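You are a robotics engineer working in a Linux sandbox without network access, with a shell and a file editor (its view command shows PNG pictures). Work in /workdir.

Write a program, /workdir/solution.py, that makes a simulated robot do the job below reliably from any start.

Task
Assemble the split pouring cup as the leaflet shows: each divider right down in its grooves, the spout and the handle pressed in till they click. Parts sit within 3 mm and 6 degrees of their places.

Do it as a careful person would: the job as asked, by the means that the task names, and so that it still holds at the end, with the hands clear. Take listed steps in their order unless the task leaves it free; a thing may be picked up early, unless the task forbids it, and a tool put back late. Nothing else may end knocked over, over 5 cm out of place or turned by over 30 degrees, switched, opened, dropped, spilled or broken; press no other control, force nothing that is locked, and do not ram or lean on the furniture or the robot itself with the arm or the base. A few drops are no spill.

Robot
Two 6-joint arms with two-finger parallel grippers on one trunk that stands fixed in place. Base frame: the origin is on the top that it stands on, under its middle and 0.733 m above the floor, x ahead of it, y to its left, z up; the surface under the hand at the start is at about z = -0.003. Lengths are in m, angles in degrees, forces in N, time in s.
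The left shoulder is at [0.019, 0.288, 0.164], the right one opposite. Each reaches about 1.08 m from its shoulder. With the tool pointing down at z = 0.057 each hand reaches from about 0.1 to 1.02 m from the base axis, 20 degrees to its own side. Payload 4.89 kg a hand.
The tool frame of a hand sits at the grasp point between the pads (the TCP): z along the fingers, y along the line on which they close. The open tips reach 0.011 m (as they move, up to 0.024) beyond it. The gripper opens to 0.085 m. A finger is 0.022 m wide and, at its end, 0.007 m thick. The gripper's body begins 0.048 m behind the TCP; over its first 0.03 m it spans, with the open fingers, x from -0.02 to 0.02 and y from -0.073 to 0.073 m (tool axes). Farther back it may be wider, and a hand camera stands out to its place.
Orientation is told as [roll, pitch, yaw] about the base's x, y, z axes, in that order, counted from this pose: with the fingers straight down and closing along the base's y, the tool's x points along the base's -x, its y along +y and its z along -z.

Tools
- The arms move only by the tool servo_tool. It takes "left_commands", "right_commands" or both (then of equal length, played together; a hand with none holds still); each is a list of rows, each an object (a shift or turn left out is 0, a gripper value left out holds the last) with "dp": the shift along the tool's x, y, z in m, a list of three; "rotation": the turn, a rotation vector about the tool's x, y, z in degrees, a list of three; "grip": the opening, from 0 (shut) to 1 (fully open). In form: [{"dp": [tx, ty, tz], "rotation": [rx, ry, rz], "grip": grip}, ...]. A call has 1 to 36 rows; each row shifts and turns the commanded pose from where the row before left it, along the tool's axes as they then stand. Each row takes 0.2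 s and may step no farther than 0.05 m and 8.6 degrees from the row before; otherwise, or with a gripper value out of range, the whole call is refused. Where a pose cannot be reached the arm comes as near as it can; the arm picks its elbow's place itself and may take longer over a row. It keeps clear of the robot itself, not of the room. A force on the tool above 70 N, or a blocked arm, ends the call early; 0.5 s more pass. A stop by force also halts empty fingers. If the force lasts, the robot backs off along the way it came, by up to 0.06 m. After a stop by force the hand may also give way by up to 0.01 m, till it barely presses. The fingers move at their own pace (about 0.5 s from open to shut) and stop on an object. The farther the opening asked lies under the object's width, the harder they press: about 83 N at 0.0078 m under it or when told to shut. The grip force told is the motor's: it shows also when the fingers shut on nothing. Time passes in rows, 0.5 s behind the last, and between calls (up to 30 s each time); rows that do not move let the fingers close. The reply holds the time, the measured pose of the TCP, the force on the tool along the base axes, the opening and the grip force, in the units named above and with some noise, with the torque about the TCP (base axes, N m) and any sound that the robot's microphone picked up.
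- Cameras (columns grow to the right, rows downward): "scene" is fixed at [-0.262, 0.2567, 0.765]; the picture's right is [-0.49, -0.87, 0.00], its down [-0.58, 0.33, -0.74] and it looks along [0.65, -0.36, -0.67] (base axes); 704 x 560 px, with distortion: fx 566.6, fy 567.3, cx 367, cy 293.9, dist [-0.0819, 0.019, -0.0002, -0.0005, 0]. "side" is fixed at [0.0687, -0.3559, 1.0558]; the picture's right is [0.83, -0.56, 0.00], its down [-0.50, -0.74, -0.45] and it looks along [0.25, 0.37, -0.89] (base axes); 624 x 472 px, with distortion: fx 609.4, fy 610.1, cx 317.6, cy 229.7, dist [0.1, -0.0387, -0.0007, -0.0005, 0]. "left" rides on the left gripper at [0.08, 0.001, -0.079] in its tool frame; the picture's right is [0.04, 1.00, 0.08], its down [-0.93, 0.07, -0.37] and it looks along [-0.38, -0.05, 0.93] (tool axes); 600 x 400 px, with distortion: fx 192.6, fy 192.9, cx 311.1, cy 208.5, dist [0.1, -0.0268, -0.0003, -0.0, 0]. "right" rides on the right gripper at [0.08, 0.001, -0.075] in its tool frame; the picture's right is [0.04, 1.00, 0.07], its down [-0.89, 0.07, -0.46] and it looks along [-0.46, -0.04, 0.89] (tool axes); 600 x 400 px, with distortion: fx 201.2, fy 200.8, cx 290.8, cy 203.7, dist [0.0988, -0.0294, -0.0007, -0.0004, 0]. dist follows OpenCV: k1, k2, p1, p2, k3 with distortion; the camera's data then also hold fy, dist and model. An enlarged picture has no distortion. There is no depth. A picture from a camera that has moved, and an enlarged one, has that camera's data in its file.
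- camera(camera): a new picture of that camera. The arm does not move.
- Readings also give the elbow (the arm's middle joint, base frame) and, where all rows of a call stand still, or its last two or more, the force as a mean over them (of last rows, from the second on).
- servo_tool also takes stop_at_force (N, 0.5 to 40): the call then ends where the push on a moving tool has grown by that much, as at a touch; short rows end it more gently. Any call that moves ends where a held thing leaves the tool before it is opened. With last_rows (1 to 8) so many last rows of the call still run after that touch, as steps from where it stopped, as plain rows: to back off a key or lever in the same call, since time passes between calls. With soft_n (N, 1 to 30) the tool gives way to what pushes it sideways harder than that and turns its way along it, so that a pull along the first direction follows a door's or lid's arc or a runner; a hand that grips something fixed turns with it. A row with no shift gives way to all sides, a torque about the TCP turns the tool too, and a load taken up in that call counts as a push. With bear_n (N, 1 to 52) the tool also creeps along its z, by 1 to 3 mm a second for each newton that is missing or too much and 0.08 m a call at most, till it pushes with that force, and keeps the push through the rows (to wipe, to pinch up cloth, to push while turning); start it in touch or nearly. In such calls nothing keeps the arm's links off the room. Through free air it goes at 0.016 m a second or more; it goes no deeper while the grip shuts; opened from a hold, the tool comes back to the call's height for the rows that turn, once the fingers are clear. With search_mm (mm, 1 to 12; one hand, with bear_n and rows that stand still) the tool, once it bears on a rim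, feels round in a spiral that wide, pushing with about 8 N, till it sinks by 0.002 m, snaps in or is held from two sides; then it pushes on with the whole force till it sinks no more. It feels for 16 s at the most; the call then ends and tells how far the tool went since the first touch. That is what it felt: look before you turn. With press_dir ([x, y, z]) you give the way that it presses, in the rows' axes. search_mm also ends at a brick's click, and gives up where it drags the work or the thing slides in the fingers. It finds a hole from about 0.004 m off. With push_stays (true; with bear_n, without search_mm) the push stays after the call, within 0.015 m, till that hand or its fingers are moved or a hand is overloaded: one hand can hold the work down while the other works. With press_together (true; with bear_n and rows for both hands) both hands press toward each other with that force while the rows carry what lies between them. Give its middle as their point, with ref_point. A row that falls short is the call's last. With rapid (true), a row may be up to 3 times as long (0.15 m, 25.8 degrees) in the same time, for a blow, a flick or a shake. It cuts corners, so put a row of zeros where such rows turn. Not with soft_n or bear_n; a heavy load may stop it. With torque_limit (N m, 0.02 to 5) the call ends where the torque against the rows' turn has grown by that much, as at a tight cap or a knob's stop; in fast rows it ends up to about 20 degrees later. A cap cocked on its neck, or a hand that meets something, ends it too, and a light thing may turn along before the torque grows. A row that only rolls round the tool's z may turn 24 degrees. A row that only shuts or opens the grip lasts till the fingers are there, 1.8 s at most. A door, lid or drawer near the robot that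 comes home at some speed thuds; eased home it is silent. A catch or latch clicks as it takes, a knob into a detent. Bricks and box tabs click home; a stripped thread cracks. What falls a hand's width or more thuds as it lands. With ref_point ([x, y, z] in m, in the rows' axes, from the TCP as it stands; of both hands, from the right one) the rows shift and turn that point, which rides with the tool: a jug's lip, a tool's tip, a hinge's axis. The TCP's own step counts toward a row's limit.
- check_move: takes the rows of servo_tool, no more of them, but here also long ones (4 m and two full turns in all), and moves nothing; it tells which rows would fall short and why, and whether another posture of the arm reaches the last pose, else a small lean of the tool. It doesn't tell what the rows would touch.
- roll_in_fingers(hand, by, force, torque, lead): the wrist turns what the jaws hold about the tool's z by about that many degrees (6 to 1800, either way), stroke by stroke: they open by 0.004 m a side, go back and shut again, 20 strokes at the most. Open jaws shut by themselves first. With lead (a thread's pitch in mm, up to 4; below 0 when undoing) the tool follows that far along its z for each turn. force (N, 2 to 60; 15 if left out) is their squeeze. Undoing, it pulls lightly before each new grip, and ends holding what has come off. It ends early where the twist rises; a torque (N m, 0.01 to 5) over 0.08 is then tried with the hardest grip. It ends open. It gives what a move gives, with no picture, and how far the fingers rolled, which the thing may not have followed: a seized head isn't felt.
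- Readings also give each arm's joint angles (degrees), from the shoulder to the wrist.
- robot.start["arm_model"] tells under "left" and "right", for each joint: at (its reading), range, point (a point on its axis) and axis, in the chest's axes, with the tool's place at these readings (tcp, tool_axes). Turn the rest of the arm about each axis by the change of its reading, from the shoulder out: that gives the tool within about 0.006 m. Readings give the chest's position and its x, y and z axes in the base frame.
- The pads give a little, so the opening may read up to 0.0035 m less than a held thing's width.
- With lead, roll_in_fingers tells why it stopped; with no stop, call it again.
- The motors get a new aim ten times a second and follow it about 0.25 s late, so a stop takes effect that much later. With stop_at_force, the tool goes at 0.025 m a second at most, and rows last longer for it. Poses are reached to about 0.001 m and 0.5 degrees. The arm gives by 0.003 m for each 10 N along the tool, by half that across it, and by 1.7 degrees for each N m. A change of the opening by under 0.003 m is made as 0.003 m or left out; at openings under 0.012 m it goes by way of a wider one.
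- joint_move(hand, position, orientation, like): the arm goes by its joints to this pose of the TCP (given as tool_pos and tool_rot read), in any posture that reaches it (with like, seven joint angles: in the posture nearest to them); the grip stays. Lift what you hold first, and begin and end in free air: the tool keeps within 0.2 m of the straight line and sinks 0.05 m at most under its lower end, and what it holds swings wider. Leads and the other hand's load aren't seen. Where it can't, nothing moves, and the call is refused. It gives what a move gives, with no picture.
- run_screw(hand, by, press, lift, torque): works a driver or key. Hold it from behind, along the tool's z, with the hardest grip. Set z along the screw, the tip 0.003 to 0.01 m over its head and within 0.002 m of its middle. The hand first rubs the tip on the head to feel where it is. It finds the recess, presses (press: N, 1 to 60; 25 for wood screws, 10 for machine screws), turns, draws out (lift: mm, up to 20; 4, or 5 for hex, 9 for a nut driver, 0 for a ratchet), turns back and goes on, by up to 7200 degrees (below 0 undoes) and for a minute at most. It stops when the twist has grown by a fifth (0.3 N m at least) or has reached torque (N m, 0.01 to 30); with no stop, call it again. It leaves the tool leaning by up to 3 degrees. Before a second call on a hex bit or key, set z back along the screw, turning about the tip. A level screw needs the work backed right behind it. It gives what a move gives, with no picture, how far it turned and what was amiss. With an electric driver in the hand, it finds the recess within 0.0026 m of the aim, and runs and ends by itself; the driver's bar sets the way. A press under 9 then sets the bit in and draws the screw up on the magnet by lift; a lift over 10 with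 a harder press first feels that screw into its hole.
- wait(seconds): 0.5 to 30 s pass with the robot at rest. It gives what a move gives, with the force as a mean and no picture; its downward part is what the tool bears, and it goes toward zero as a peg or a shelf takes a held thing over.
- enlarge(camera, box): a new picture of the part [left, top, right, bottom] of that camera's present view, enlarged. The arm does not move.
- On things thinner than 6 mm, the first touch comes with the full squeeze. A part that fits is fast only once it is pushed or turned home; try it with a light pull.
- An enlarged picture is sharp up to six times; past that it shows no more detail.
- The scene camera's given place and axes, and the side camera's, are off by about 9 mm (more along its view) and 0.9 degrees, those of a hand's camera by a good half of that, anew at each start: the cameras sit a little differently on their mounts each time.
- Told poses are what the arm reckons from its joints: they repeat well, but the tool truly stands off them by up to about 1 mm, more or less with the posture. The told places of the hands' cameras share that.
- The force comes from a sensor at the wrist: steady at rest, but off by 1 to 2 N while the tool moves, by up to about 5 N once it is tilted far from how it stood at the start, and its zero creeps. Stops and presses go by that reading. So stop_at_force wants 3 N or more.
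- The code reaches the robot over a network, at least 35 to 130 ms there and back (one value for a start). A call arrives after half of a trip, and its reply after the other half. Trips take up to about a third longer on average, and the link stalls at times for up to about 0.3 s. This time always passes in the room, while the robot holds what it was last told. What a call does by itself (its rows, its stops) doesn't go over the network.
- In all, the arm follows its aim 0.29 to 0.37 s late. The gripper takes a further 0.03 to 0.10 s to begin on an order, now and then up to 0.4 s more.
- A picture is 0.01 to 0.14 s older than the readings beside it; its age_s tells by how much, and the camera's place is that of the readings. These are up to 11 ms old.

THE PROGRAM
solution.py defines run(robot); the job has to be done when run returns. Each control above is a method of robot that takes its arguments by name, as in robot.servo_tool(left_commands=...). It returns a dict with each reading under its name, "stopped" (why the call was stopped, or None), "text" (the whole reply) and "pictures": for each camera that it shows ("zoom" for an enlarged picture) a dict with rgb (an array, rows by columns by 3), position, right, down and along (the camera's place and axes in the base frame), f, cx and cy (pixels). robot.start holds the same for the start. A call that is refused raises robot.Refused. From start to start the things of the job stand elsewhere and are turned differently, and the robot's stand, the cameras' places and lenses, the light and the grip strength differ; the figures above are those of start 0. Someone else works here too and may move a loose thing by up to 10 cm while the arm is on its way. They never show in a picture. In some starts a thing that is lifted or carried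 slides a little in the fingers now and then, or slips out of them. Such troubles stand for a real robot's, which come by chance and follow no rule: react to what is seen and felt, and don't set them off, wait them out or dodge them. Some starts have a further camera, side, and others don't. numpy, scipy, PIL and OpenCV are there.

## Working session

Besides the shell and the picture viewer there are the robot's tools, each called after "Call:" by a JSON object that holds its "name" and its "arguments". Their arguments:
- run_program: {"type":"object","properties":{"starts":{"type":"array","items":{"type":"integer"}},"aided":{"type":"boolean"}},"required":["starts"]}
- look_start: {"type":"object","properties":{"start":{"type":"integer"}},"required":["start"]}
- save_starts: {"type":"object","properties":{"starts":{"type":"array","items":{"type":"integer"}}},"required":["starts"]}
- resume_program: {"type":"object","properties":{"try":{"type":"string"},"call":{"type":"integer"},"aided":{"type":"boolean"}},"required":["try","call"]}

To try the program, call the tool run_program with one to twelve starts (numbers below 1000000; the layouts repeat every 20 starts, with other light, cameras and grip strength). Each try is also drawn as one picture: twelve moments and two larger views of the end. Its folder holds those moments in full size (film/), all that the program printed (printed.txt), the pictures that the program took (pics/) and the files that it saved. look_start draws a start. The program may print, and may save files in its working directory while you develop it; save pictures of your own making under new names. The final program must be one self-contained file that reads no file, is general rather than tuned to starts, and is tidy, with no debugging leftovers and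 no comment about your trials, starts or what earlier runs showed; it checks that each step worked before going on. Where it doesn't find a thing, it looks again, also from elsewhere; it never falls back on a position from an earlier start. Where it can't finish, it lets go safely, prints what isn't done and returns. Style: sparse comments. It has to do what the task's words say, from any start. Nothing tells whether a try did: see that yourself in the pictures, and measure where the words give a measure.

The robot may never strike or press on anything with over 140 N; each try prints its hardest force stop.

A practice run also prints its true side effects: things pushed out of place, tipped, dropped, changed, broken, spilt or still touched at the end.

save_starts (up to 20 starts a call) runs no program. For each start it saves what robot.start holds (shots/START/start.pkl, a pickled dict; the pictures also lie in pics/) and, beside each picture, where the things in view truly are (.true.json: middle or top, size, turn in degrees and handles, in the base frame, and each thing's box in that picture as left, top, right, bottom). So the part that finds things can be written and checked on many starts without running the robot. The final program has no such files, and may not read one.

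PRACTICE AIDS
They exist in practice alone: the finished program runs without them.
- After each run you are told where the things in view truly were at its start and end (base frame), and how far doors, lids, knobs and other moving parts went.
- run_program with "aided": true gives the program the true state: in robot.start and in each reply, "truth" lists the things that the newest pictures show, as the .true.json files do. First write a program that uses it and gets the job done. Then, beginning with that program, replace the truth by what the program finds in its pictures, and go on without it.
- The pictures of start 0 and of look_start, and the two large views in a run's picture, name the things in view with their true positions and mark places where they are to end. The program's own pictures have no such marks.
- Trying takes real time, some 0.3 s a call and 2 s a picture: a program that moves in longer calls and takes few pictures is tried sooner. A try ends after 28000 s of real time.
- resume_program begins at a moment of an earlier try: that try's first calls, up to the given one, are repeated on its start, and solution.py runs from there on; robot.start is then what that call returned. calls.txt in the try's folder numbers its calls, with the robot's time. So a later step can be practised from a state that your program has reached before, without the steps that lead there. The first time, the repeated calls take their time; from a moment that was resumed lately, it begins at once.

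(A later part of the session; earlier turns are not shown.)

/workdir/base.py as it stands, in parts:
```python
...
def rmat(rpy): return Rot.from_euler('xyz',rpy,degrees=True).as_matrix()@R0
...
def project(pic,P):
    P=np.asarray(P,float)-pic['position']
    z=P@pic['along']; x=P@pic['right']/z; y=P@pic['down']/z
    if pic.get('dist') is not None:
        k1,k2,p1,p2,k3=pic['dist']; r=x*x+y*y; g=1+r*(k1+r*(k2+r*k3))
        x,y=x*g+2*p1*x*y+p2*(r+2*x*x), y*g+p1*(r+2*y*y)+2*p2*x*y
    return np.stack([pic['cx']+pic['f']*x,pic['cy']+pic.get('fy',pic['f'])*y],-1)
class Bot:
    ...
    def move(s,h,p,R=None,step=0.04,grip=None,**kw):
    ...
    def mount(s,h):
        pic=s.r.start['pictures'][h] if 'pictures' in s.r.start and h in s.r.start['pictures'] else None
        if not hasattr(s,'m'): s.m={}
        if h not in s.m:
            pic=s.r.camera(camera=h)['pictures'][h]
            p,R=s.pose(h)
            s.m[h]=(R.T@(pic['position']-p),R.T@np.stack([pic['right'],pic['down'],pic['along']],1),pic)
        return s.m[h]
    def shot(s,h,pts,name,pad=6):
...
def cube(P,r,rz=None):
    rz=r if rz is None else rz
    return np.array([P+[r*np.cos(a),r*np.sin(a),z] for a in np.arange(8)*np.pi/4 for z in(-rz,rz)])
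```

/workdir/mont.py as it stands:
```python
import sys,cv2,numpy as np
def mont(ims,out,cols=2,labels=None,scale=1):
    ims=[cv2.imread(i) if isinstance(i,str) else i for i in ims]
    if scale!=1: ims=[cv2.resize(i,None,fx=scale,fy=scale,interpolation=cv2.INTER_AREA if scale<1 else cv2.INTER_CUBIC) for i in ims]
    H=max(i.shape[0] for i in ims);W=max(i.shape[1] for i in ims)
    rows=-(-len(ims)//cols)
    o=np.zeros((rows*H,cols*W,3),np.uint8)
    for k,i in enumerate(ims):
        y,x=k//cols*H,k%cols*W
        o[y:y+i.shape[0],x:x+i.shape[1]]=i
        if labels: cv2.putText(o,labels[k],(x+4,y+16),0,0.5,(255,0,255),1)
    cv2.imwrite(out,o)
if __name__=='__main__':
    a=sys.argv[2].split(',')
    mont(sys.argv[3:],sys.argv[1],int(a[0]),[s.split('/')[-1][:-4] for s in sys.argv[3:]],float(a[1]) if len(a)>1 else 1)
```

View /workdir/v/a.png

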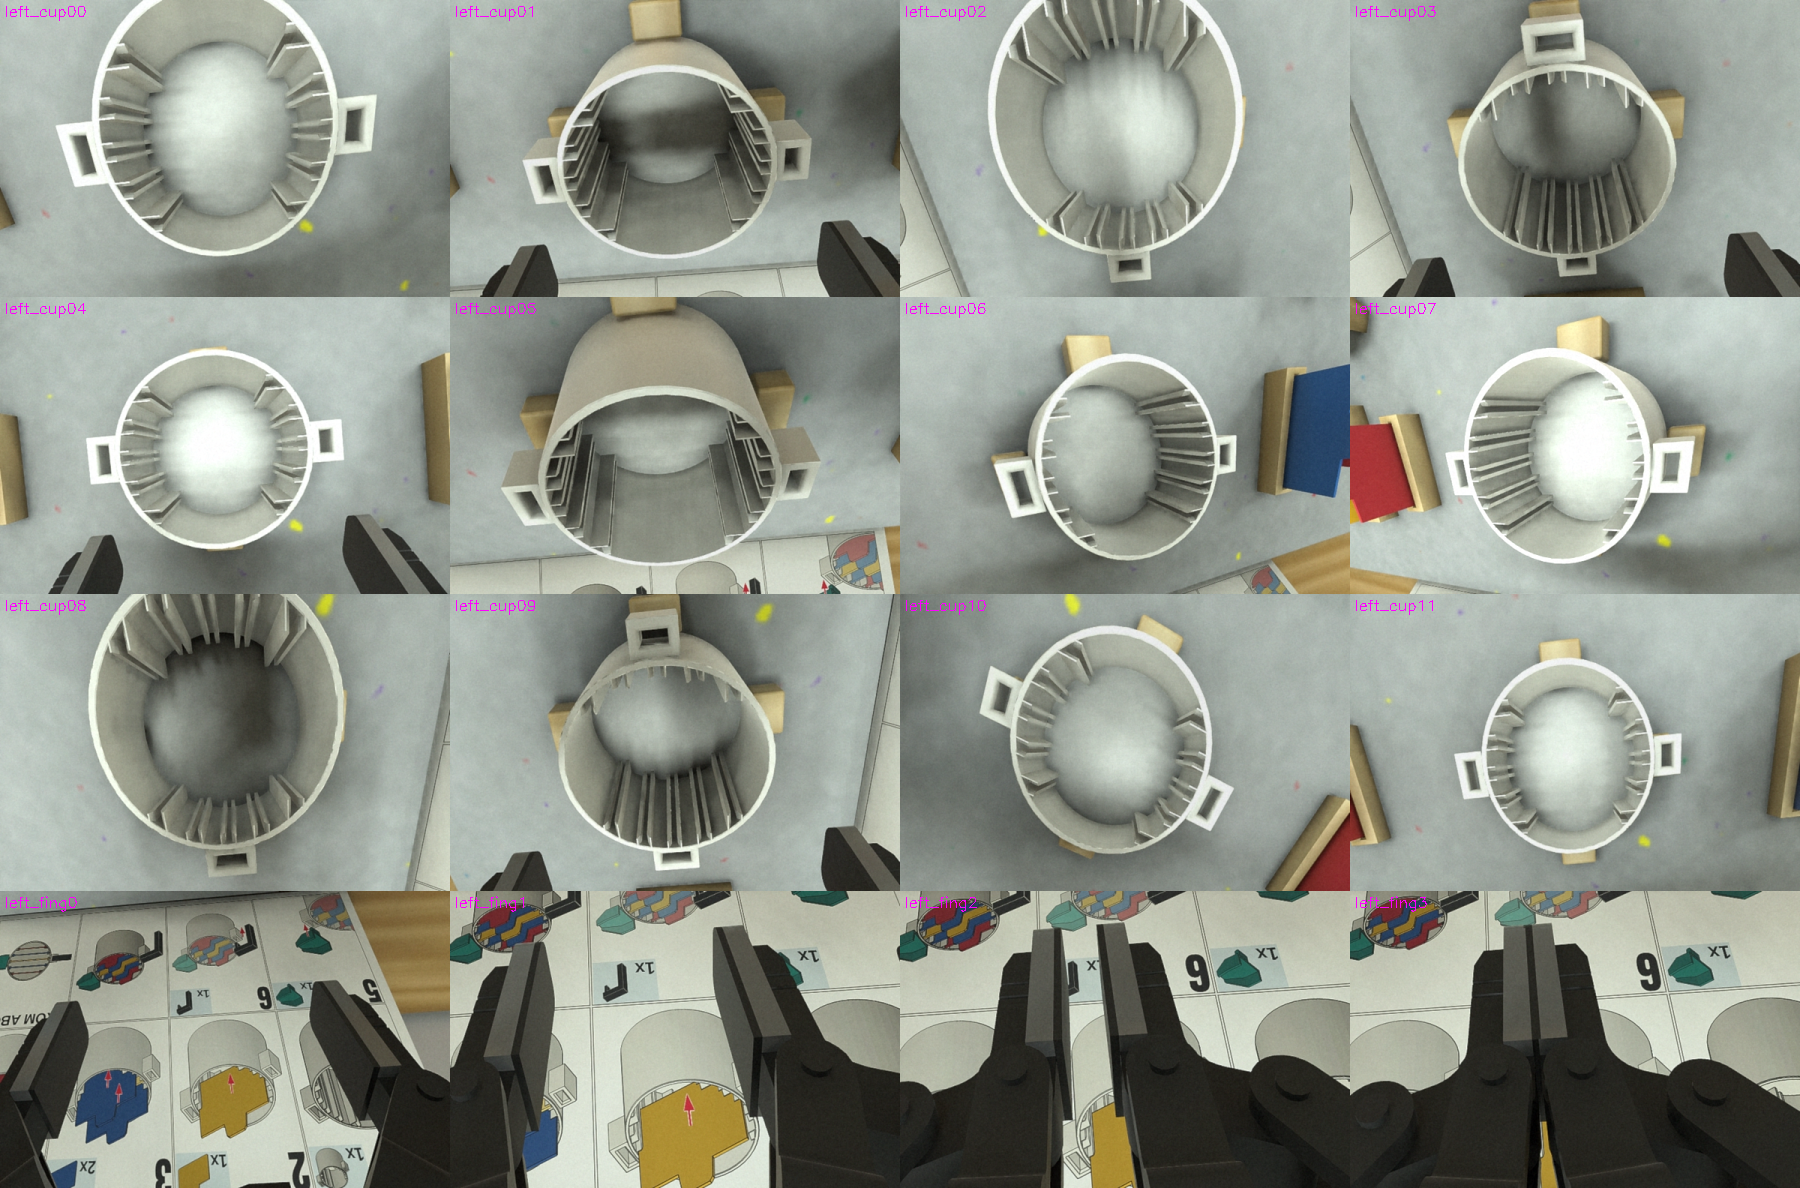

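View /workdir/v/b.png

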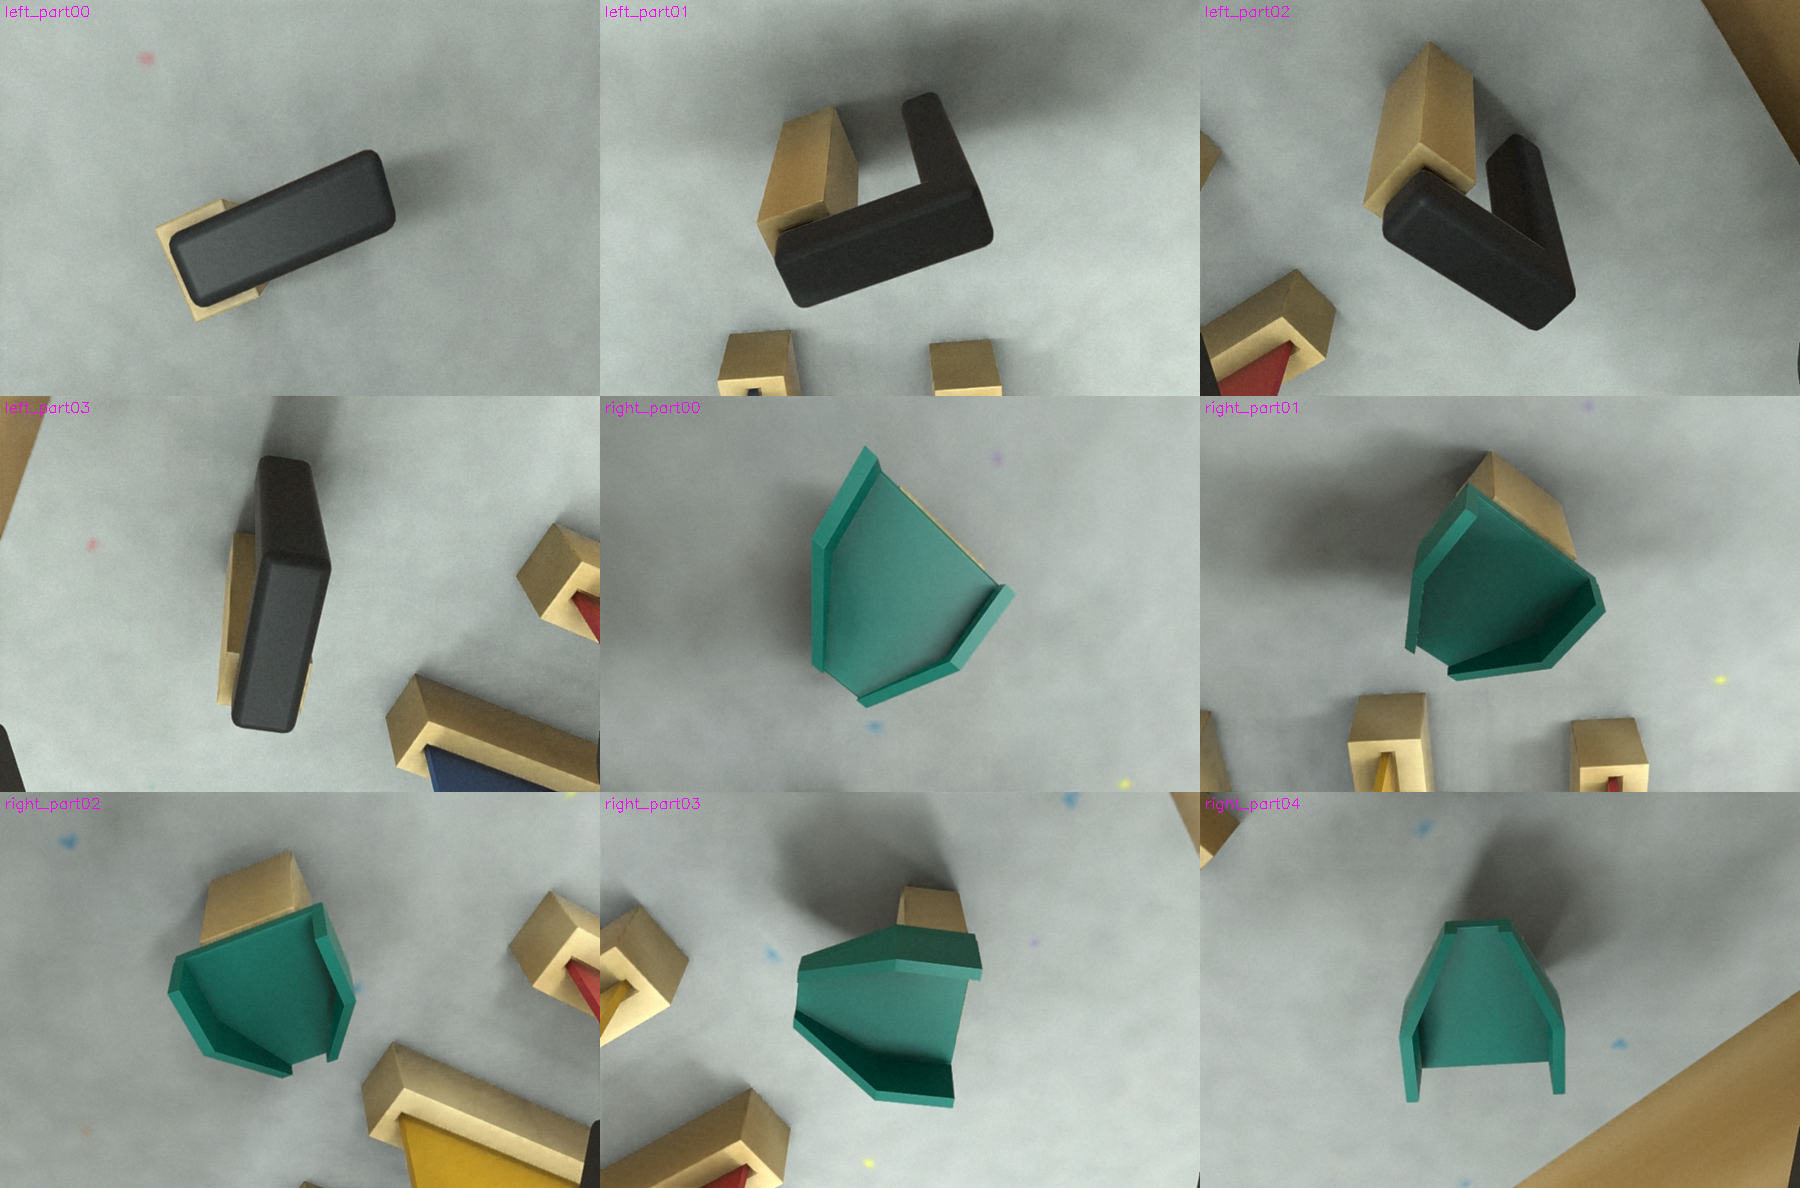

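View /workdir/v/c.png

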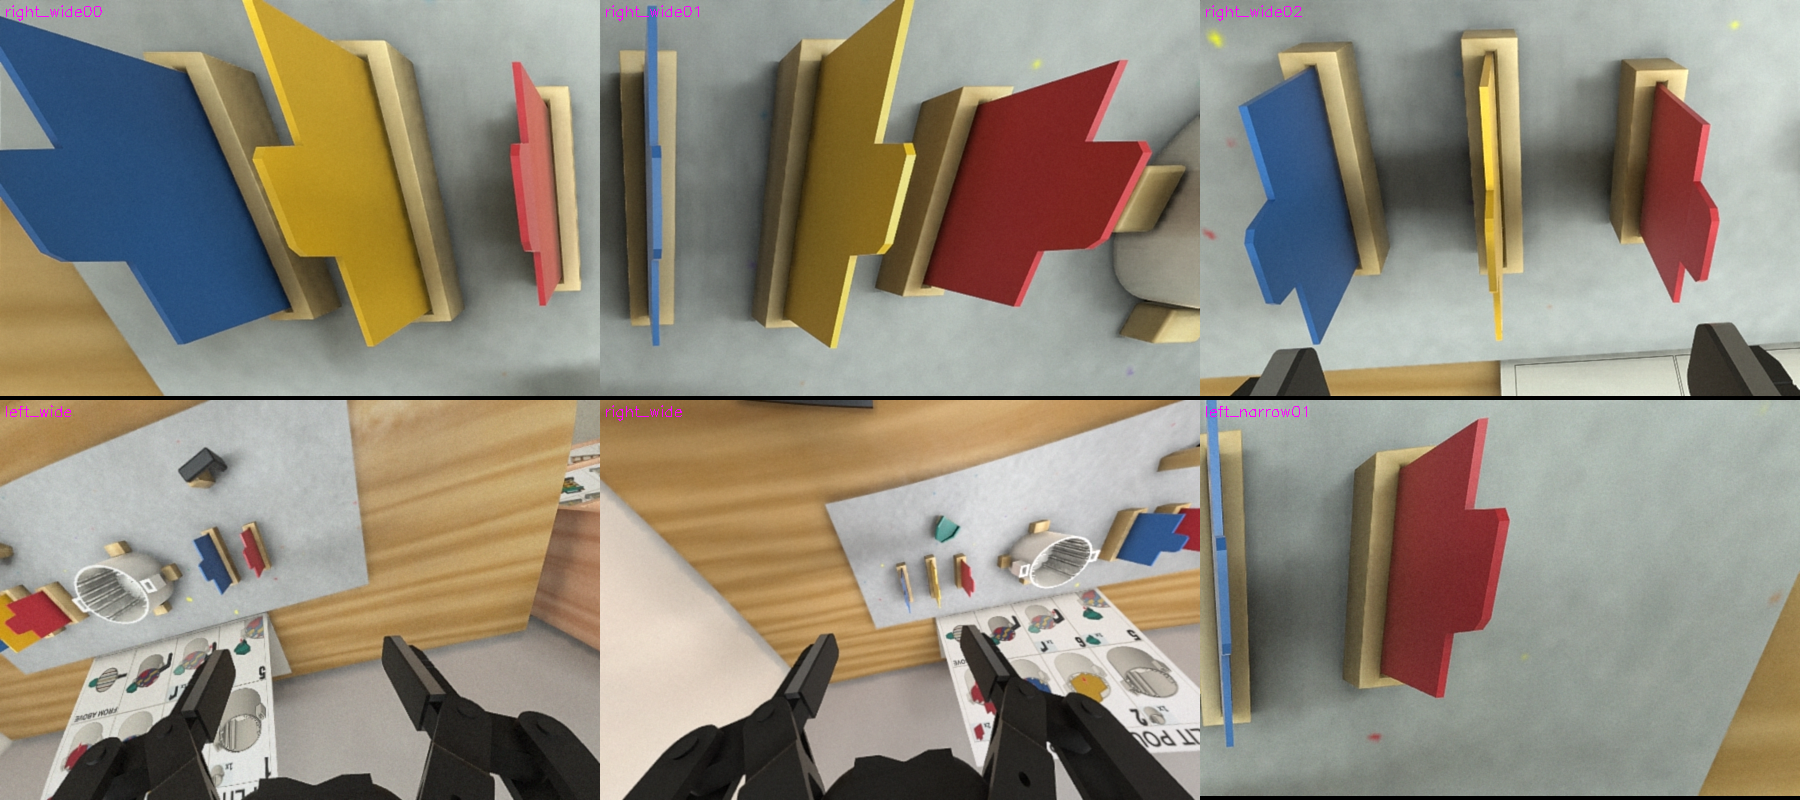

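```bash
cd /workdir && cat > geo.py <<'E'
import numpy as np, cv2, pickle, glob
from scipy.spatial.transform import Rotation as Rot
from scipy.optimize import least_squares
from scipy.ndimage import map_coordinates
from mont import mont
def Rz(a): return Rot.from_euler('z',a,degrees=True).as_matrix()
class V:
    def __init__(s,f):
        z=pickle.load(open(f,'rb')); s.z=z; s.name=f.split('/')[-1][:-4]
        s.rgb=z['rgb']; s.g=cv2.GaussianBlur(s.rgb.astype(np.float32).mean(2),(0,0),0.8)
        s.R=np.stack([z['right'],z['down'],z['along']],1); s.p=np.array(z['position'])*1000
        s.f=np.array([z['f'],z.get('fy',z['f'])]); s.c=np.array([z['cx'],z['cy']]); s.hand=z.get('hand'); s.cal=np.zeros(6); s.dc=0;s.df=0
    def pose(s): return s.R@Rot.from_rotvec(s.cal[3:6],degrees=True).as_matrix(), s.p+s.R@s.cal[:3]
    def proj(s,P):
        R,p=s.pose(); q=(np.asarray(P)-p)@R
        return q[...,:2]/q[...,2:]*s.f*(1+s.df)+s.c+s.dc
    def depth(s,P):
        R,p=s.pose(); return ((np.asarray(P)-p)@R)[...,2]
    def ray(s,uv):
        R,p=s.pose(); q=(np.asarray(uv,float)-s.c-s.dc)/s.f
        return p,np.concatenate([q,np.ones(q.shape[:-1]+(1,))],-1)@R.T
    def rect(s,o,ax,ay,hx,hy,res,img=None):
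        xs=np.arange(-hx,hx+1e-6,res); ys=np.arange(-hy,hy+1e-6,res)
        P=o+xs[None,:,None]*np.array(ax)+ys[:,None,None]*np.array(ay)
        uv=s.proj(P).astype(np.float32)
        return cv2.remap(s.rgb if img is None else img,uv[...,0],uv[...,1],cv2.INTER_CUBIC,borderMode=cv2.BORDER_REPLICATE if img is not None else cv2.BORDER_CONSTANT)
def grid(im,hx,hy,res,step=5,ox=0,oy=0):
    im=np.ascontiguousarray(im[:,:,::-1]); o=im.copy()
    for x in np.arange(np.ceil((ox-hx)/step)*step,ox+hx+1e-6,step):
        u=int(round((x-ox+hx)/res)); cv2.line(o,(u,0),(u,9999),(255,0,255),1); cv2.putText(im,f'{x:g}',(u+1,30),0,0.35,(255,0,255))
    for y in np.arange(np.ceil((oy-hy)/step)*step,oy+hy+1e-6,step):
        v=int(round((y-oy+hy)/res)); cv2.line(o,(0,v),(9999,v),(255,0,255),1); cv2.putText(im,f'{y:g}',(1,v-1),0,0.35,(255,0,255))
    m=(o==[255,0,255]).all(2); im[m]=(im[m]*0.75+o[m]*0.25)
    return im
def edge(v,P,In,w):
    a=v.proj(P); T=np.cross(In,[0,0,1.]); t=v.proj(P+0.1*T)-a; n=np.stack([t[:,1],-t[:,0]],1); n/=np.linalg.norm(n,axis=1)[:,None]
    n*=np.sign(((v.proj(P+0.1*In)-a)*n).sum(1))[:,None]
    d=np.arange(-w-1,w+1.01,0.5); q=a[:,None]+d[None,:,None]*n[:,None]
    pr=map_coordinates(v.g,[q[...,1],q[...,0]],order=1,cval=np.nan)
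    g=np.nan_to_num(pr[:,2:]-pr[:,:-2],nan=-1); d=d[1:-1]
    i=g[:,1:-1].argmax(1)+1; k=np.arange(len(P)); l,m,r=g[k,i-1],g[k,i],g[k,i+1]
    ok=(m>3)&(m>=l)&(m>=r)&~np.isnan(pr).any(1)
    off=d[i]+0.25*(r-l)/np.maximum(2*m-l-r,1e-6)
    return ok,a+off[:,None]*n,n
E
cat > ba1.py <<'E'
from geo import *
vs=[V(f) for f in sorted(glob.glob('runs/004_start9/*_cup*.pkl'))]
top=np.array([394,7,85.])
th=np.radians(np.arange(0,360,3)); U=np.stack([np.cos(th),np.sin(th),0*th],1)
obs=[]
for v in vs:
    res=0.5; im=v.rect(top,[1,0,0],[0,1,0],75,75,res,v.g)
    rd=np.clip(cv2.GaussianBlur(im,(0,0),1)-cv2.GaussianBlur(im,(0,0),4),-10,10)
    best=None
    yy,xx=np.mgrid[-120:121,-120:121]*res; rr=np.hypot(xx,yy)
    for r in np.arange(45,54,0.25):
        k=(np.abs(rr-r)<0.8).astype(np.float32); k/=k.sum()
        m=cv2.matchTemplate(rd,k,cv2.TM_CCORR); _,mx,_,l=cv2.minMaxLoc(m)
        if best is None or mx>best[0]: best=(mx,r,(np.array(l)-30)*res)
    print(v.name,np.round(best[0],1),best[1],best[2])
    c=top+[*best[2],0]; r=best[1]
    for side in(1,-1):
        ok,q,n=edge(v,c+(r+side*1.1)*U,-side*U,3)
        obs.append((v,side,U[ok],q[ok],n[ok]))
def setp(x):
    for v in vs: v.cal=x[:6] if v.hand=='left' else x[6:12]; v.dc=x[22]; v.df=x[23]/100
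def res(x,per=False):
    setp(x); out=[]
    for v,side,u,q,n in obs:
        c=x[12:15] if v.hand=='left' else x[15:18]
        P=c+(x[18] if side>0 else x[19])*u
        out.append(((v.proj(P)-q)*n).sum(1)*v.depth(P)/v.f[0])
    return out if per else np.concatenate(out)
x=np.r_[np.zeros(12),top,top,50,48,0,0,0,0]
r=least_squares(res,x,loss='soft_l1',f_scale=0.1); x=r.x
np.set_printoptions(precision=3,suppress=True,linewidth=150)
print(x)
for (v,side,u,q,n),e in zip(obs,res(x,True)):
    if side>0:
        A=np.c_[u[:,:2],np.ones(len(u))]; k=least_squares(lambda k:A@k-e,np.zeros(3),loss='soft_l1',f_scale=0.05).x
        print(v.name,len(e),np.median(np.abs(e)).round(3),k)
np.save('cal9.npy',x)
E
python3 ba1.py
```

```text
left_cup00 8.6 47.5 [ 3.5 -6. ]
left_cup01 10.0 47.5 [ 1.  -5.5]
left_cup02 8.0 47.5 [6.  2.5]
left_cup03 10.0 47.5 [5.5 0.5]
left_cup04 10.0 47.25 [ 1.5 -5.5]
left_cup05 10.0 47.5 [ 2.  -5.5]
left_cup06 10.0 47.0 [ 2.5 -6. ]
left_cup07 10.0 48.25 [ 3. -6.]
left_cup08 8.0 47.5 [-5.5 -3.5]
left_cup09 9.5 47.5 [-5. -1.]
left_cup10 10.0 47.75 [-5.   2.5]
left_cup11 10.0 48.0 [ 3.5 -5.5]
right_cup00 8.7 51.0 [ 0. -5.]
right_cup01 10.0 51.0 [ 3.5 -5. ]
right_cup02 8.1 51.0 [-5.  0.]
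right_cup03 10.0 51.0 [-4.5 -4. ]
right_cup04 10.0 50.75 [ 2.5 -5. ]
right_cup05 10.0 51.25 [ 2.5 -5. ]
right_cup06 10.0 51.75 [ 1.  -5.5]
right_cup07 10.0 49.75 [ 0.5 -6. ]
right_cup08 7.9 51.0 [ 4.5 -0.5]
right_cup09 10.0 51.0 [4.5 3. ]
right_cup10 10.0 50.25 [2. 3.]
right_cup11 10.0 50.0 [ 0.  -5.5]
[  6.247  -0.398  -4.248   0.059  -0.394   0.334   3.401  -2.04    5.853   0.168   0.303  -0.199 394.277   6.645  84.56  393.947   6.488  84.988
  50.266  47.437   1.901   2.737  -0.379  -0.085]
left_cup00 100 0.118 [ 0.011 -0.111 -0.092]
left_cup01 119 0.128 [0.095 0.099 0.032]
left_cup02 96 0.048 [ 0.002 -0.018 -0.029]
left_cup03 117 0.07 [ 0.09  -0.015 -0.003]
left_cup04 108 0.112 [-0.145  0.082  0.025]
left_cup05 109 0.127 [0.047 0.144 0.061]
left_cup06 120 0.092 [-0.059 -0.038 -0.032]
left_cup07 117 0.158 [-0.041  0.071  0.145]
left_cup08 95 0.102 [-0.043 -0.15  -0.03 ]
left_cup09 108 0.115 [-0.092  0.101  0.014]
left_cup10 115 0.097 [ 0.074 -0.092  0.018]
left_cup11 120 0.065 [-0.056 -0.024 -0.033]
right_cup00 95 0.09 [-0.097  0.006 -0.021]
right_cup01 118 0.088 [0.045 0.093 0.002]
right_cup02 96 0.161 [-0.061  0.22  -0.101]
right_cup03 117 0.134 [-0.027  0.195  0.032]
right_cup04 110 0.125 [-0.076  0.132  0.081]
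right_cup05 110 0.128 [ 0.138 -0.094  0.036]
right_cup06 118 0.087 [ 0.096 -0.04   0.042]
right_cup07 116 0.134 [ 0.067 -0.183  0.007]
right_cup08 96 0.093 [-0.103  0.075  0.025]
right_cup09 116 0.126 [ 0.053  0.139 -0.13 ]
right_cup10 105 0.174 [ 0.066 -0.281  0.051]
right_cup11 118 0.075 [ 0.029 -0.046  0.036]
```

```bash
cd /workdir && cat > m1.py <<'E'
from geo import *
x=np.load('cal9.npy')
def load(pat):
    vs=[V(f) for f in sorted(glob.glob('runs/004_start9/'+pat+'.pkl'))]
    for v in vs: v.cal=x[:6] if v.hand=='left' else x[6:12]; v.dc=x[22]; v.df=x[23]/100
    return vs
B=Rz(10.6)
if __name__=='__main__':
  vs=load('*_cup*')
  res=0.1
  ims=[]
  for v in vs:
    c=x[12:15] if v.hand=='left' else x[15:18]
    if v.name[-2:] in('00','04','06','07','10','11','01','03','09'): ims.append(v.rect(c,B[:,1],B[:,0],70,55,res).astype(np.float32))
  ims=np.array(ims); m=(ims.sum(3,keepdims=True)>0)
  av=(ims.sum(0)/m.sum(0))
  av=np.clip((av-60)*1.4,0,255).astype(np.uint8)
  cv2.imwrite('v/a.png',grid(av,70,55,res))
E
python3 m1.py
```

```text
(no output)
```

View /workdir/v/a.png

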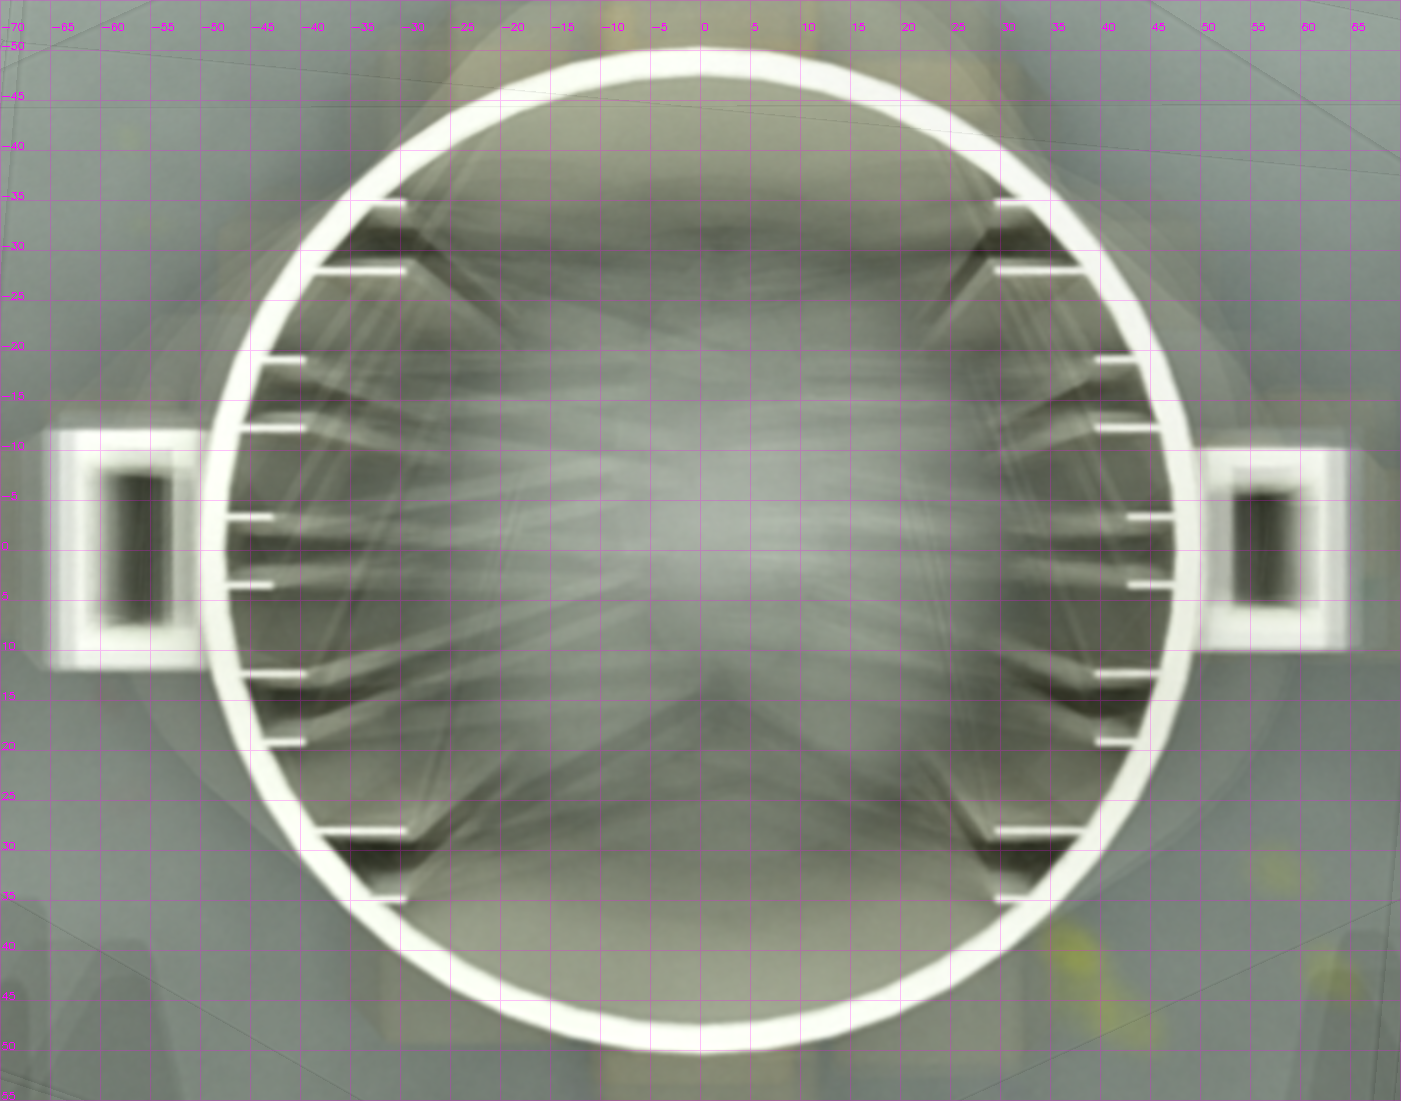

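```bash
cd /workdir && cat > m2.py <<'E'
from m1 import *
vs=load('*_cup*'); res=0.05; out=[];lab=[]
for sg in(-1,1):
  sc=[]
  for dz in np.arange(-14,1,0.25):
    ims=np.array([v.rect((x[12:15] if v.hand=='left' else x[15:18])+B@[0,sg*57,dz],B[:,1],B[:,0],12,15,res).astype(np.float32) for v in vs])
    ims=ims[[ (i.sum(2)>0).all() for i in ims]]
    av=ims.mean(0); g=av.mean(2)
    pr=g[200:400].mean(0); gp=np.gradient(pr); 
    pv=g[:,200:280].mean(1); gv=np.gradient(pv)
    sc.append((dz,av,gp,gv))
  for nm,ix,half,o in(('y',2,12,sg*57),('x',3,15,0)):
    G=np.array([s[ix] for s in sc]); from scipy.ndimage import maximum_filter
    A=np.abs(G); pk=np.argwhere((A==maximum_filter(A,(13,25)))&(A>0.5))
    print(sg,nm,[(float(sc[i][0]),round(float(j*res-half+o),2),round(float(G[i,j]),1)) for i,j in sorted(pk.tolist(),key=lambda t:t[1])])
  for dz in(-3,-5,-7):
    av=[s for s in sc if s[0]==dz][0][1]
    out.append(grid(np.clip((av-40)*1.25,0,255).astype(np.uint8),12,15,res,5,sg*57)); lab.append(str(dz))
mont(out,'v/a.png',3,lab,0.8)
E
python3 m2.py
```

```text
-1 y [(-0.25, -67.85, 0.5), (-3.0, -67.65, 0.5), (-13.0, -66.95, 1.0), (-3.75, -66.0, 6.2), (-13.25, -65.3, -1.0), (0.75, -63.7, 2.2), (-3.75, -61.1, -3.2), (-6.0, -60.95, -3.2), (-10.5, -59.65, 1.6), (0.5, -59.2, -1.8), (-13.5, -54.9, 1.4), (-5.0, -54.9, 10.1), (0.75, -54.85, 1.0), (-7.0, -53.15, -0.9), (-9.25, -50.7, -2.1), (-14.0, -50.55, -1.2), (-4.0, -50.5, -1.0), (0.75, -49.75, 2.5), (-0.25, -47.4, -5.8), (-5.25, -47.25, -1.0), (-9.75, -46.95, -0.7), (-12.0, -46.85, -0.7), (-8.25, -45.55, -0.7), (-10.75, -45.0, -0.6)]
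-1 x [(-0.75, -14.9, 0.8), (-3.5, -12.35, 6.9), (-14.0, -11.75, 0.8), (-14.0, -10.7, -0.5), (-2.0, -10.3, -1.3), (-4.75, -7.8, -7.7), (-7.5, -5.35, -0.7), (-12.75, -4.65, 1.2), (-14.0, -1.9, 0.6), (-14.0, -0.9, -0.7), (-14.0, 3.55, -1.0), (-14.0, 5.6, 0.7), (-14.0, 6.6, -0.8), (-4.5, 7.7, 5.7), (-3.5, 12.35, -7.4), (-14.0, 14.65, -1.0)]
1 y [(-10.5, 45.15, 0.6), (-11.5, 46.0, 0.8), (-9.25, 46.3, 0.7), (-0.25, 47.45, 5.6), (0.75, 49.65, -1.9), (-8.25, 49.95, 1.9), (-4.25, 50.45, 0.9), (0.25, 50.5, -1.6), (-6.5, 52.9, 0.5), (-13.75, 53.6, -0.9), (-12.0, 54.6, -0.9), (-5.0, 54.9, -8.6), (-14.0, 60.1, 1.2), (-6.25, 61.15, 4.2), (-4.0, 66.1, -6.0), (-13.5, 66.9, 0.5), (-7.75, 67.9, -2.1)]
1 x [(0.75, -12.6, 1.1), (-14.0, -12.45, -0.5), (-3.75, -10.45, 6.9), (-4.75, -5.9, -8.0), (-14.0, -3.7, 0.8), (-11.75, -3.7, 0.8), (-10.5, -2.8, -0.8), (-8.25, -2.8, -0.7), (-13.5, -1.4, -1.1), (-14.0, 4.6, -0.8), (-6.0, 5.75, 5.3), (-3.5, 10.4, -7.1), (-14.0, 14.35, -0.5)]
```

View /workdir/v/a.png

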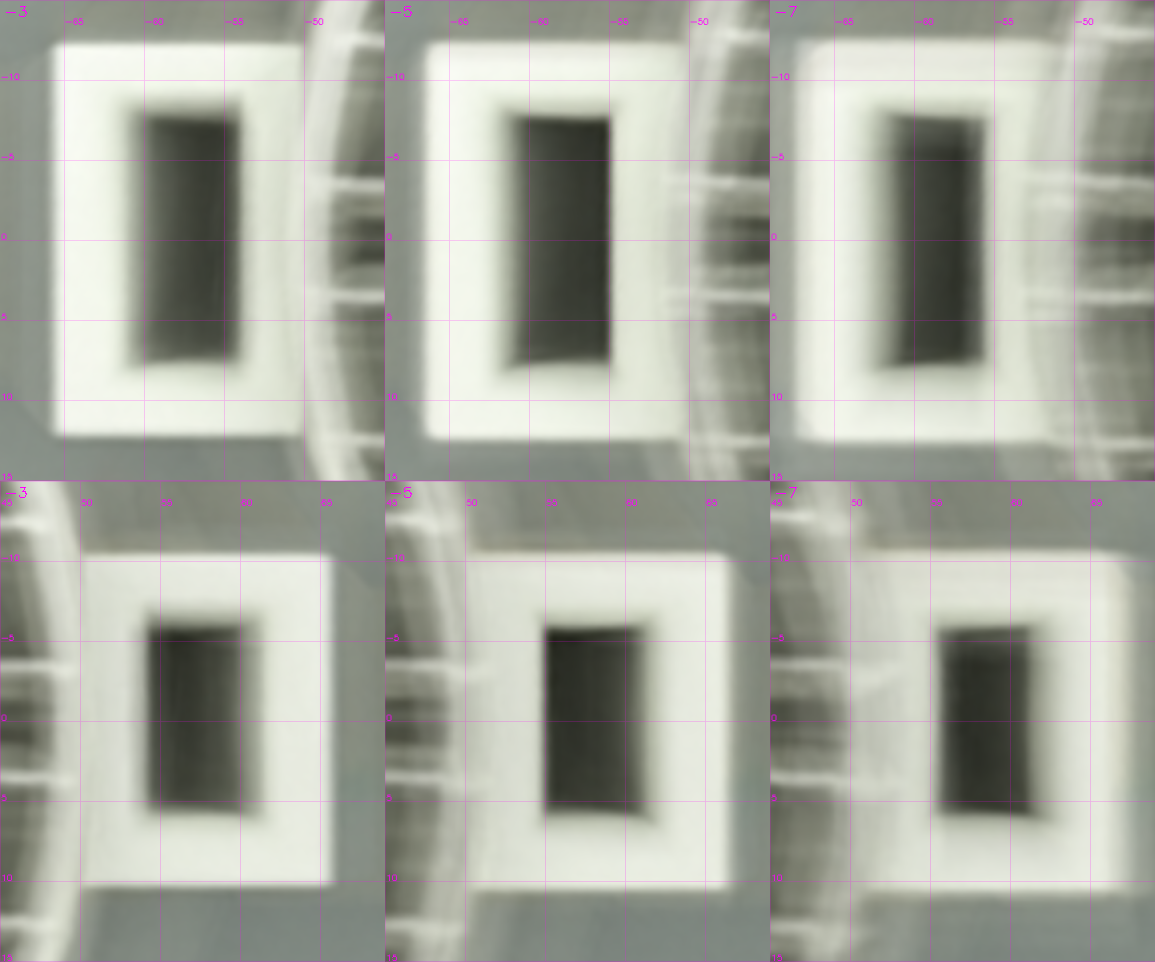

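```bash
cd /workdir && cat > ex3.py <<'E'
def run(robot):
    b=Bot(robot)
    T=robot.start['truth']
    g=lambda n:[t for t in T if t['name']==n]
    yaw=10.6; B=Rz(yaw); top=np.array([0.3941,0.0066,0.0848])
    for h,sg in(('left',1),('right',-1)):
        b.mount(h)
        b.move(h,[0.36,sg*0.3,0.35])
    def grip(h,w):
        b.last=robot.servo_tool(**{h+'_commands':[{'grip':w/0.085},{},{}]}); print('grip',w,b.last[h+'_gripper_width'],b.last[h+'_grasp_force'],b.last[h+'_force'],b.last['stopped'])
    def fine(h,p,R):
        b.move(h,p,R); b.move(h,p,R)
    def observer(h,sg,P):
        o=b.mount(h)[0]; R=rmat([0,-55,yaw-sg*90])
        b.move(h,P+B@[0,sg*0.21,0.02]-R@o,R)
    jobs=[('right',g('wide divider')[0],0),('left',g('medium divider')[0],0.0157),('right',g('narrow divider')[0],0.0314)]
    for h,t,off in jobs:
        sg=1 if h=='left' else -1; oh='right' if sg>0 else 'left'
        P=np.array(t['centre']); P[2]=0.103+0.010
        R=rmat([0,0,yaw])
        b.move(h,P+[0,0,0.05],R,grip=0.3); fine(h,P,R); grip(h,0)
        b.move(h,P+[0,0,0.13],R,step=0.02)
        Q=top+[0,0,0.18]; b.move(h,Q,R)
        observer(oh,-sg,Q-[0,0,0.055])
        for k,ya in enumerate((0,-45)):
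            b.move(h,Q,rmat([0,0,yaw+sg*ya])); b.last=robot.wait(seconds=0.5)
            b.shot(oh,cube(Q-[0,0,0.05],0.04,0.045),f'held_{t["name"].split()[0]}{k}',2)
        b.move(oh,[0.36,-sg*0.3,0.3],rmat([0,0,0]))
        R=rmat([0,0,yaw-sg*90])
        G=top+B@[off,0,0]
        fine(h,G+[0,0,0.105],R)
        b.shot(h,cube(G+[0,0,0.05],0.05,0.05),f'own_{t["name"].split()[0]}')
        for z in(0.098,0.095,0.09,0.08,0.06,0.04):
            b.move(h,G+[0,0,z],R,step=0.004,stop_at_force=8); print(b.last[h+'_wrist_torque'])
        b.move(h,G+[0,0,0.02],R,step=0.002,stop_at_force=8); print(b.last['text'])
        b.shot(h,cube(G,0.05,0.02),f'in_{t["name"].split()[0]}')
        grip(h,0.008)
        b.move(h,G+[0,0,0.1],R); b.shot(h,cube(top,0.066,0.01),f'after_{t["name"].split()[0]}')
        b.move(h,[0.36,sg*0.25,0.25],rmat([0,0,0]))
    for h,t,ya,d,z in[('right',g('cup spout')[0],-40,-0.010,0.053+0.022),('left',g('cup handle')[0],-75,0.012,0.075+0.024)]:
        sg=1 if h=='left' else -1; oh='right' if sg>0 else 'left'
        R=rmat([0,0,yaw+ya]); P=np.array(t['centre'])+Rz(yaw+ya)@[d,0,0]; P[2]=z
        b.move(h,P+[0,0,0.08],R,grip=0.62 if sg<0 else 0.4); fine(h,P,R); 
        b.shot(h,cube(P-[0,0,0.02],0.03,0.02),f'pre_{t["name"].split()[1]}')
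        grip(h,0)
        b.move(h,P+[0,0,0.13],R,step=0.02)
        b.shot(h,cube(P+[0,0,0.11],0.03,0.03),f'own_{t["name"].split()[1]}')
        b.shot(h,cube(P-[0,0,0.03],0.02,0.02),f'post_{t["name"].split()[1]}')
        Q=top+[0,0,0.15]; b.move(h,Q,R)
        observer(oh,-sg,Q-[0,0,0.03])
        for k,yb in enumerate((0,-45,-90,-135,-180)):
            b.move(h,Q,rmat([0,0,yaw+sg*yb])); b.last=robot.wait(seconds=0.5)
            b.shot(oh,cube(Q-[0,0,0.028+0.015*(sg>0)],0.03,0.022+0.015*(sg>0)),f'held_{t["name"].split()[1]}{k}',2)
        b.move(h,Q,rmat([0,0,yaw-sg*70]))
        b.move(oh,[0.36,-sg*0.3,0.3],rmat([0,0,0]))
        b.move(h,P+[0,0,0.13],R);fine(h,P+[0,0,0.03],R); b.move(h,P,R,step=0.004,stop_at_force=8); grip(h,0.05); b.move(h,P+[0,0,0.13],R)
        b.move(h,[0.36,sg*0.3,0.3],rmat([0,0,0]))
E
cat base.py ex3.py > solution.py
```

```text
(no output)
```

Call:
{"name": "run_program", "arguments": {"starts": [9], "aided": true}}

```text
start 9: the program ran to its end; ended at 221 s after 159 calls; force stops 0; side effects: none; picture: runs/005_start9/film.png
truly, at the start (base frame, m): wide divider middle [0.436, -0.218, 0.058], turned -79.0 degrees; medium divider middle [0.365, 0.164, 0.058], turned -79.0 degrees; medium divider middle [0.449, -0.284, 0.058], turned -79.0 degrees; narrow divider middle [0.424, -0.153, 0.058], turned -79.0 degrees; narrow divider middle [0.352, 0.229, 0.058], turned -79.0 degrees; cup spout middle [0.328, -0.207, 0.046], turned -119.0 degrees; cup handle middle [0.24, 0.187, 0.05], turned -154.0 degrees; split cup leaflet middle [0.629, 0.028, 0.127], turned -80.0 degrees; split pouring cup middle [0.394, 0.007, 0.047], turned -169.0 degrees; split cup work board middle [0.366, 0.001, 0.033],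 turned -79.0 degrees
truly, at the end (base frame, m): wide divider middle [0.394, 0.007, 0.058], turned 11.0 degrees; medium divider middle [0.408, 0.011, 0.058], turned -169.0 degrees; medium divider middle [0.448, -0.284, 0.058], turned -79.0 degrees; narrow divider middle [0.424, 0.013, 0.058], turned 11.0 degrees; narrow divider middle [0.352, 0.229, 0.058], turned -79.0 degrees; cup spout middle [0.328, -0.207, 0.046], turned -119.0 degrees; cup handle middle [0.242, 0.183, 0.057], turned -154.0 degrees; split pouring cup middle [0.393, 0.007, 0.047], turned -169.0 degrees; split cup work board middle [0.366, 0.001, 0.033], turned -79.0 degrees; split cup leaflet middle [0.629, 0.028, 0.127], turned -80.0 degrees
andle [253, 180, 382, 312] (396, 600, 3) 612.4 232.2 64.6 0.046
grip 0 0.0152 89.6 [0.4, 0.0, 0.4] None
move left [0.2452 0.1762 0.229 ] err [-0.2  0.3 -0.5] [-0.22  0.   -0.  ] F [-0.2, -0.6, 0.0] None 180.9 []
own_handle [251, 175, 393, 333] (396, 600, 3) 514.8 232.0 67.0 0.019
post_handle [282, 143, 328, 196] (396, 600, 3) 1512.4 223.9 435.6 0.049
move left [0.3941 0.0066 0.2348] err [ 0.5 -0.7 -0.9] [ 0.27  0.13 -0.1 ] F [-0.1, -0.3, 0.1] None 183.1 []
move right [ 0.4094 -0.0919  0.249 ] err [-0.6  1.   0.5] [ 0.41 -0.04  0.44] F [-0.8, -4.7, 4.3] None 186.5 []
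move left [0.3941 0.0066 0.2348] err [0.3 0.  0.6] [0.06 0.22 0.3 ] F [0.2, -0.7, -0.4] None 189.2 []
held_handle0 [271, 144, 323, 213] (396, 600, 3) 916.4 352.4 278.8 0.04
move left [0.3941 0.0066 0.2348] err [0.1 0.  0.1] [-0.03 -0.22 -0.1 ] F [-0.2, -0.4, 0.5] None 192.3 []
held_handle1 [271, 144, 323, 213] (396, 600, 3) 916.4 352.4 278.8 0.035
move left [0.3941 0.0066 0.2348] err [0. 0. 0.] [-0.29 -0.06 -0.  ] F [-0.6, -0.3, 0.6] None 195.4 []
held_handle2 [271, 144, 323, 213] (396, 600, 3) 916.4 352.4 278.8 0.031
move left [0.3941 0.0066 0.2348] err [ 0.6  0.  -0.5] [ 0.06  0.08 -0.1 ] F [-0.2, -0.2, -0.1] None 198.6 []
held_handle3 [271, 144, 323, 213] (396, 600, 3) 916.4 352.4 278.8 0.033
move left [0.3941 0.0066 0.2348] err [-0.6 -0.1  0.2] [ 0.1   0.02 -0.2 ] F [-0.5, 0.0, -0.2] None 201.7 []
held_handle4 [271, 144, 323, 213] (396, 600, 3) 916.4 352.4 278.8 0.035
move left [0.3941 0.0066 0.2348] err [-0.8 -0.2  0.2] [-0.09 -0.05  0.  ] F [-0.5, -0.4, -0.6] None 206.4 []
move right [ 0.36 -0.3   0.3 ] err [-0.7 -0.1  1. ] [-0.5 -0.1 -0.1] F [0.0, -0.1, -0.1] None 209.9 []
move left [0.2452 0.1762 0.229 ] err [-0.1  0.9  0.7] [-0.05 -0.13 -0.1 ] F [-0.1, 0.0, 0.3] None 211.8 []
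move left [0.2452 0.1762 0.129 ] err [-0.4  0.  -0.3] [ 0.14  0.18 -0.1 ] F [0.0, -0.5, 0.6] None 213.1 []
move left [0.2452 0.1762 0.129 ] err [0.7 0.1 0.9] [ 0.14  0.18 -0.1 ] F [-0.4, 0.0, 0.1] None 214.0 []
move left [0.2452 0.1762 0.099 ] err [ 0.6  0.3 22.3] [ 0.14  0.18 -0.1 ] F [-1.1, -0.1, 1.2] stopped in row 4 (left hand): the force on the tool changed by as much as was asked; the commanded pose now lies on the row's line, as far along as the tool got 215.4 []
grip 0.05 0.0505 0.1 [-0.2, -0.1, 0.9] None
move left [0.2452 0.1762 0.229 ] err [-0.8  0.8 -0.2] [-0.27 -0.35 -0.1 ] F [-0.3, -0.8, 0.2] None 218.2 []
move left [0.36 0.3  0.3 ] err [0.9 0.  0.6] [ 0.   0.1 -0.2] F [-0.5, -1.2, 0.1] None 220.8 []
```

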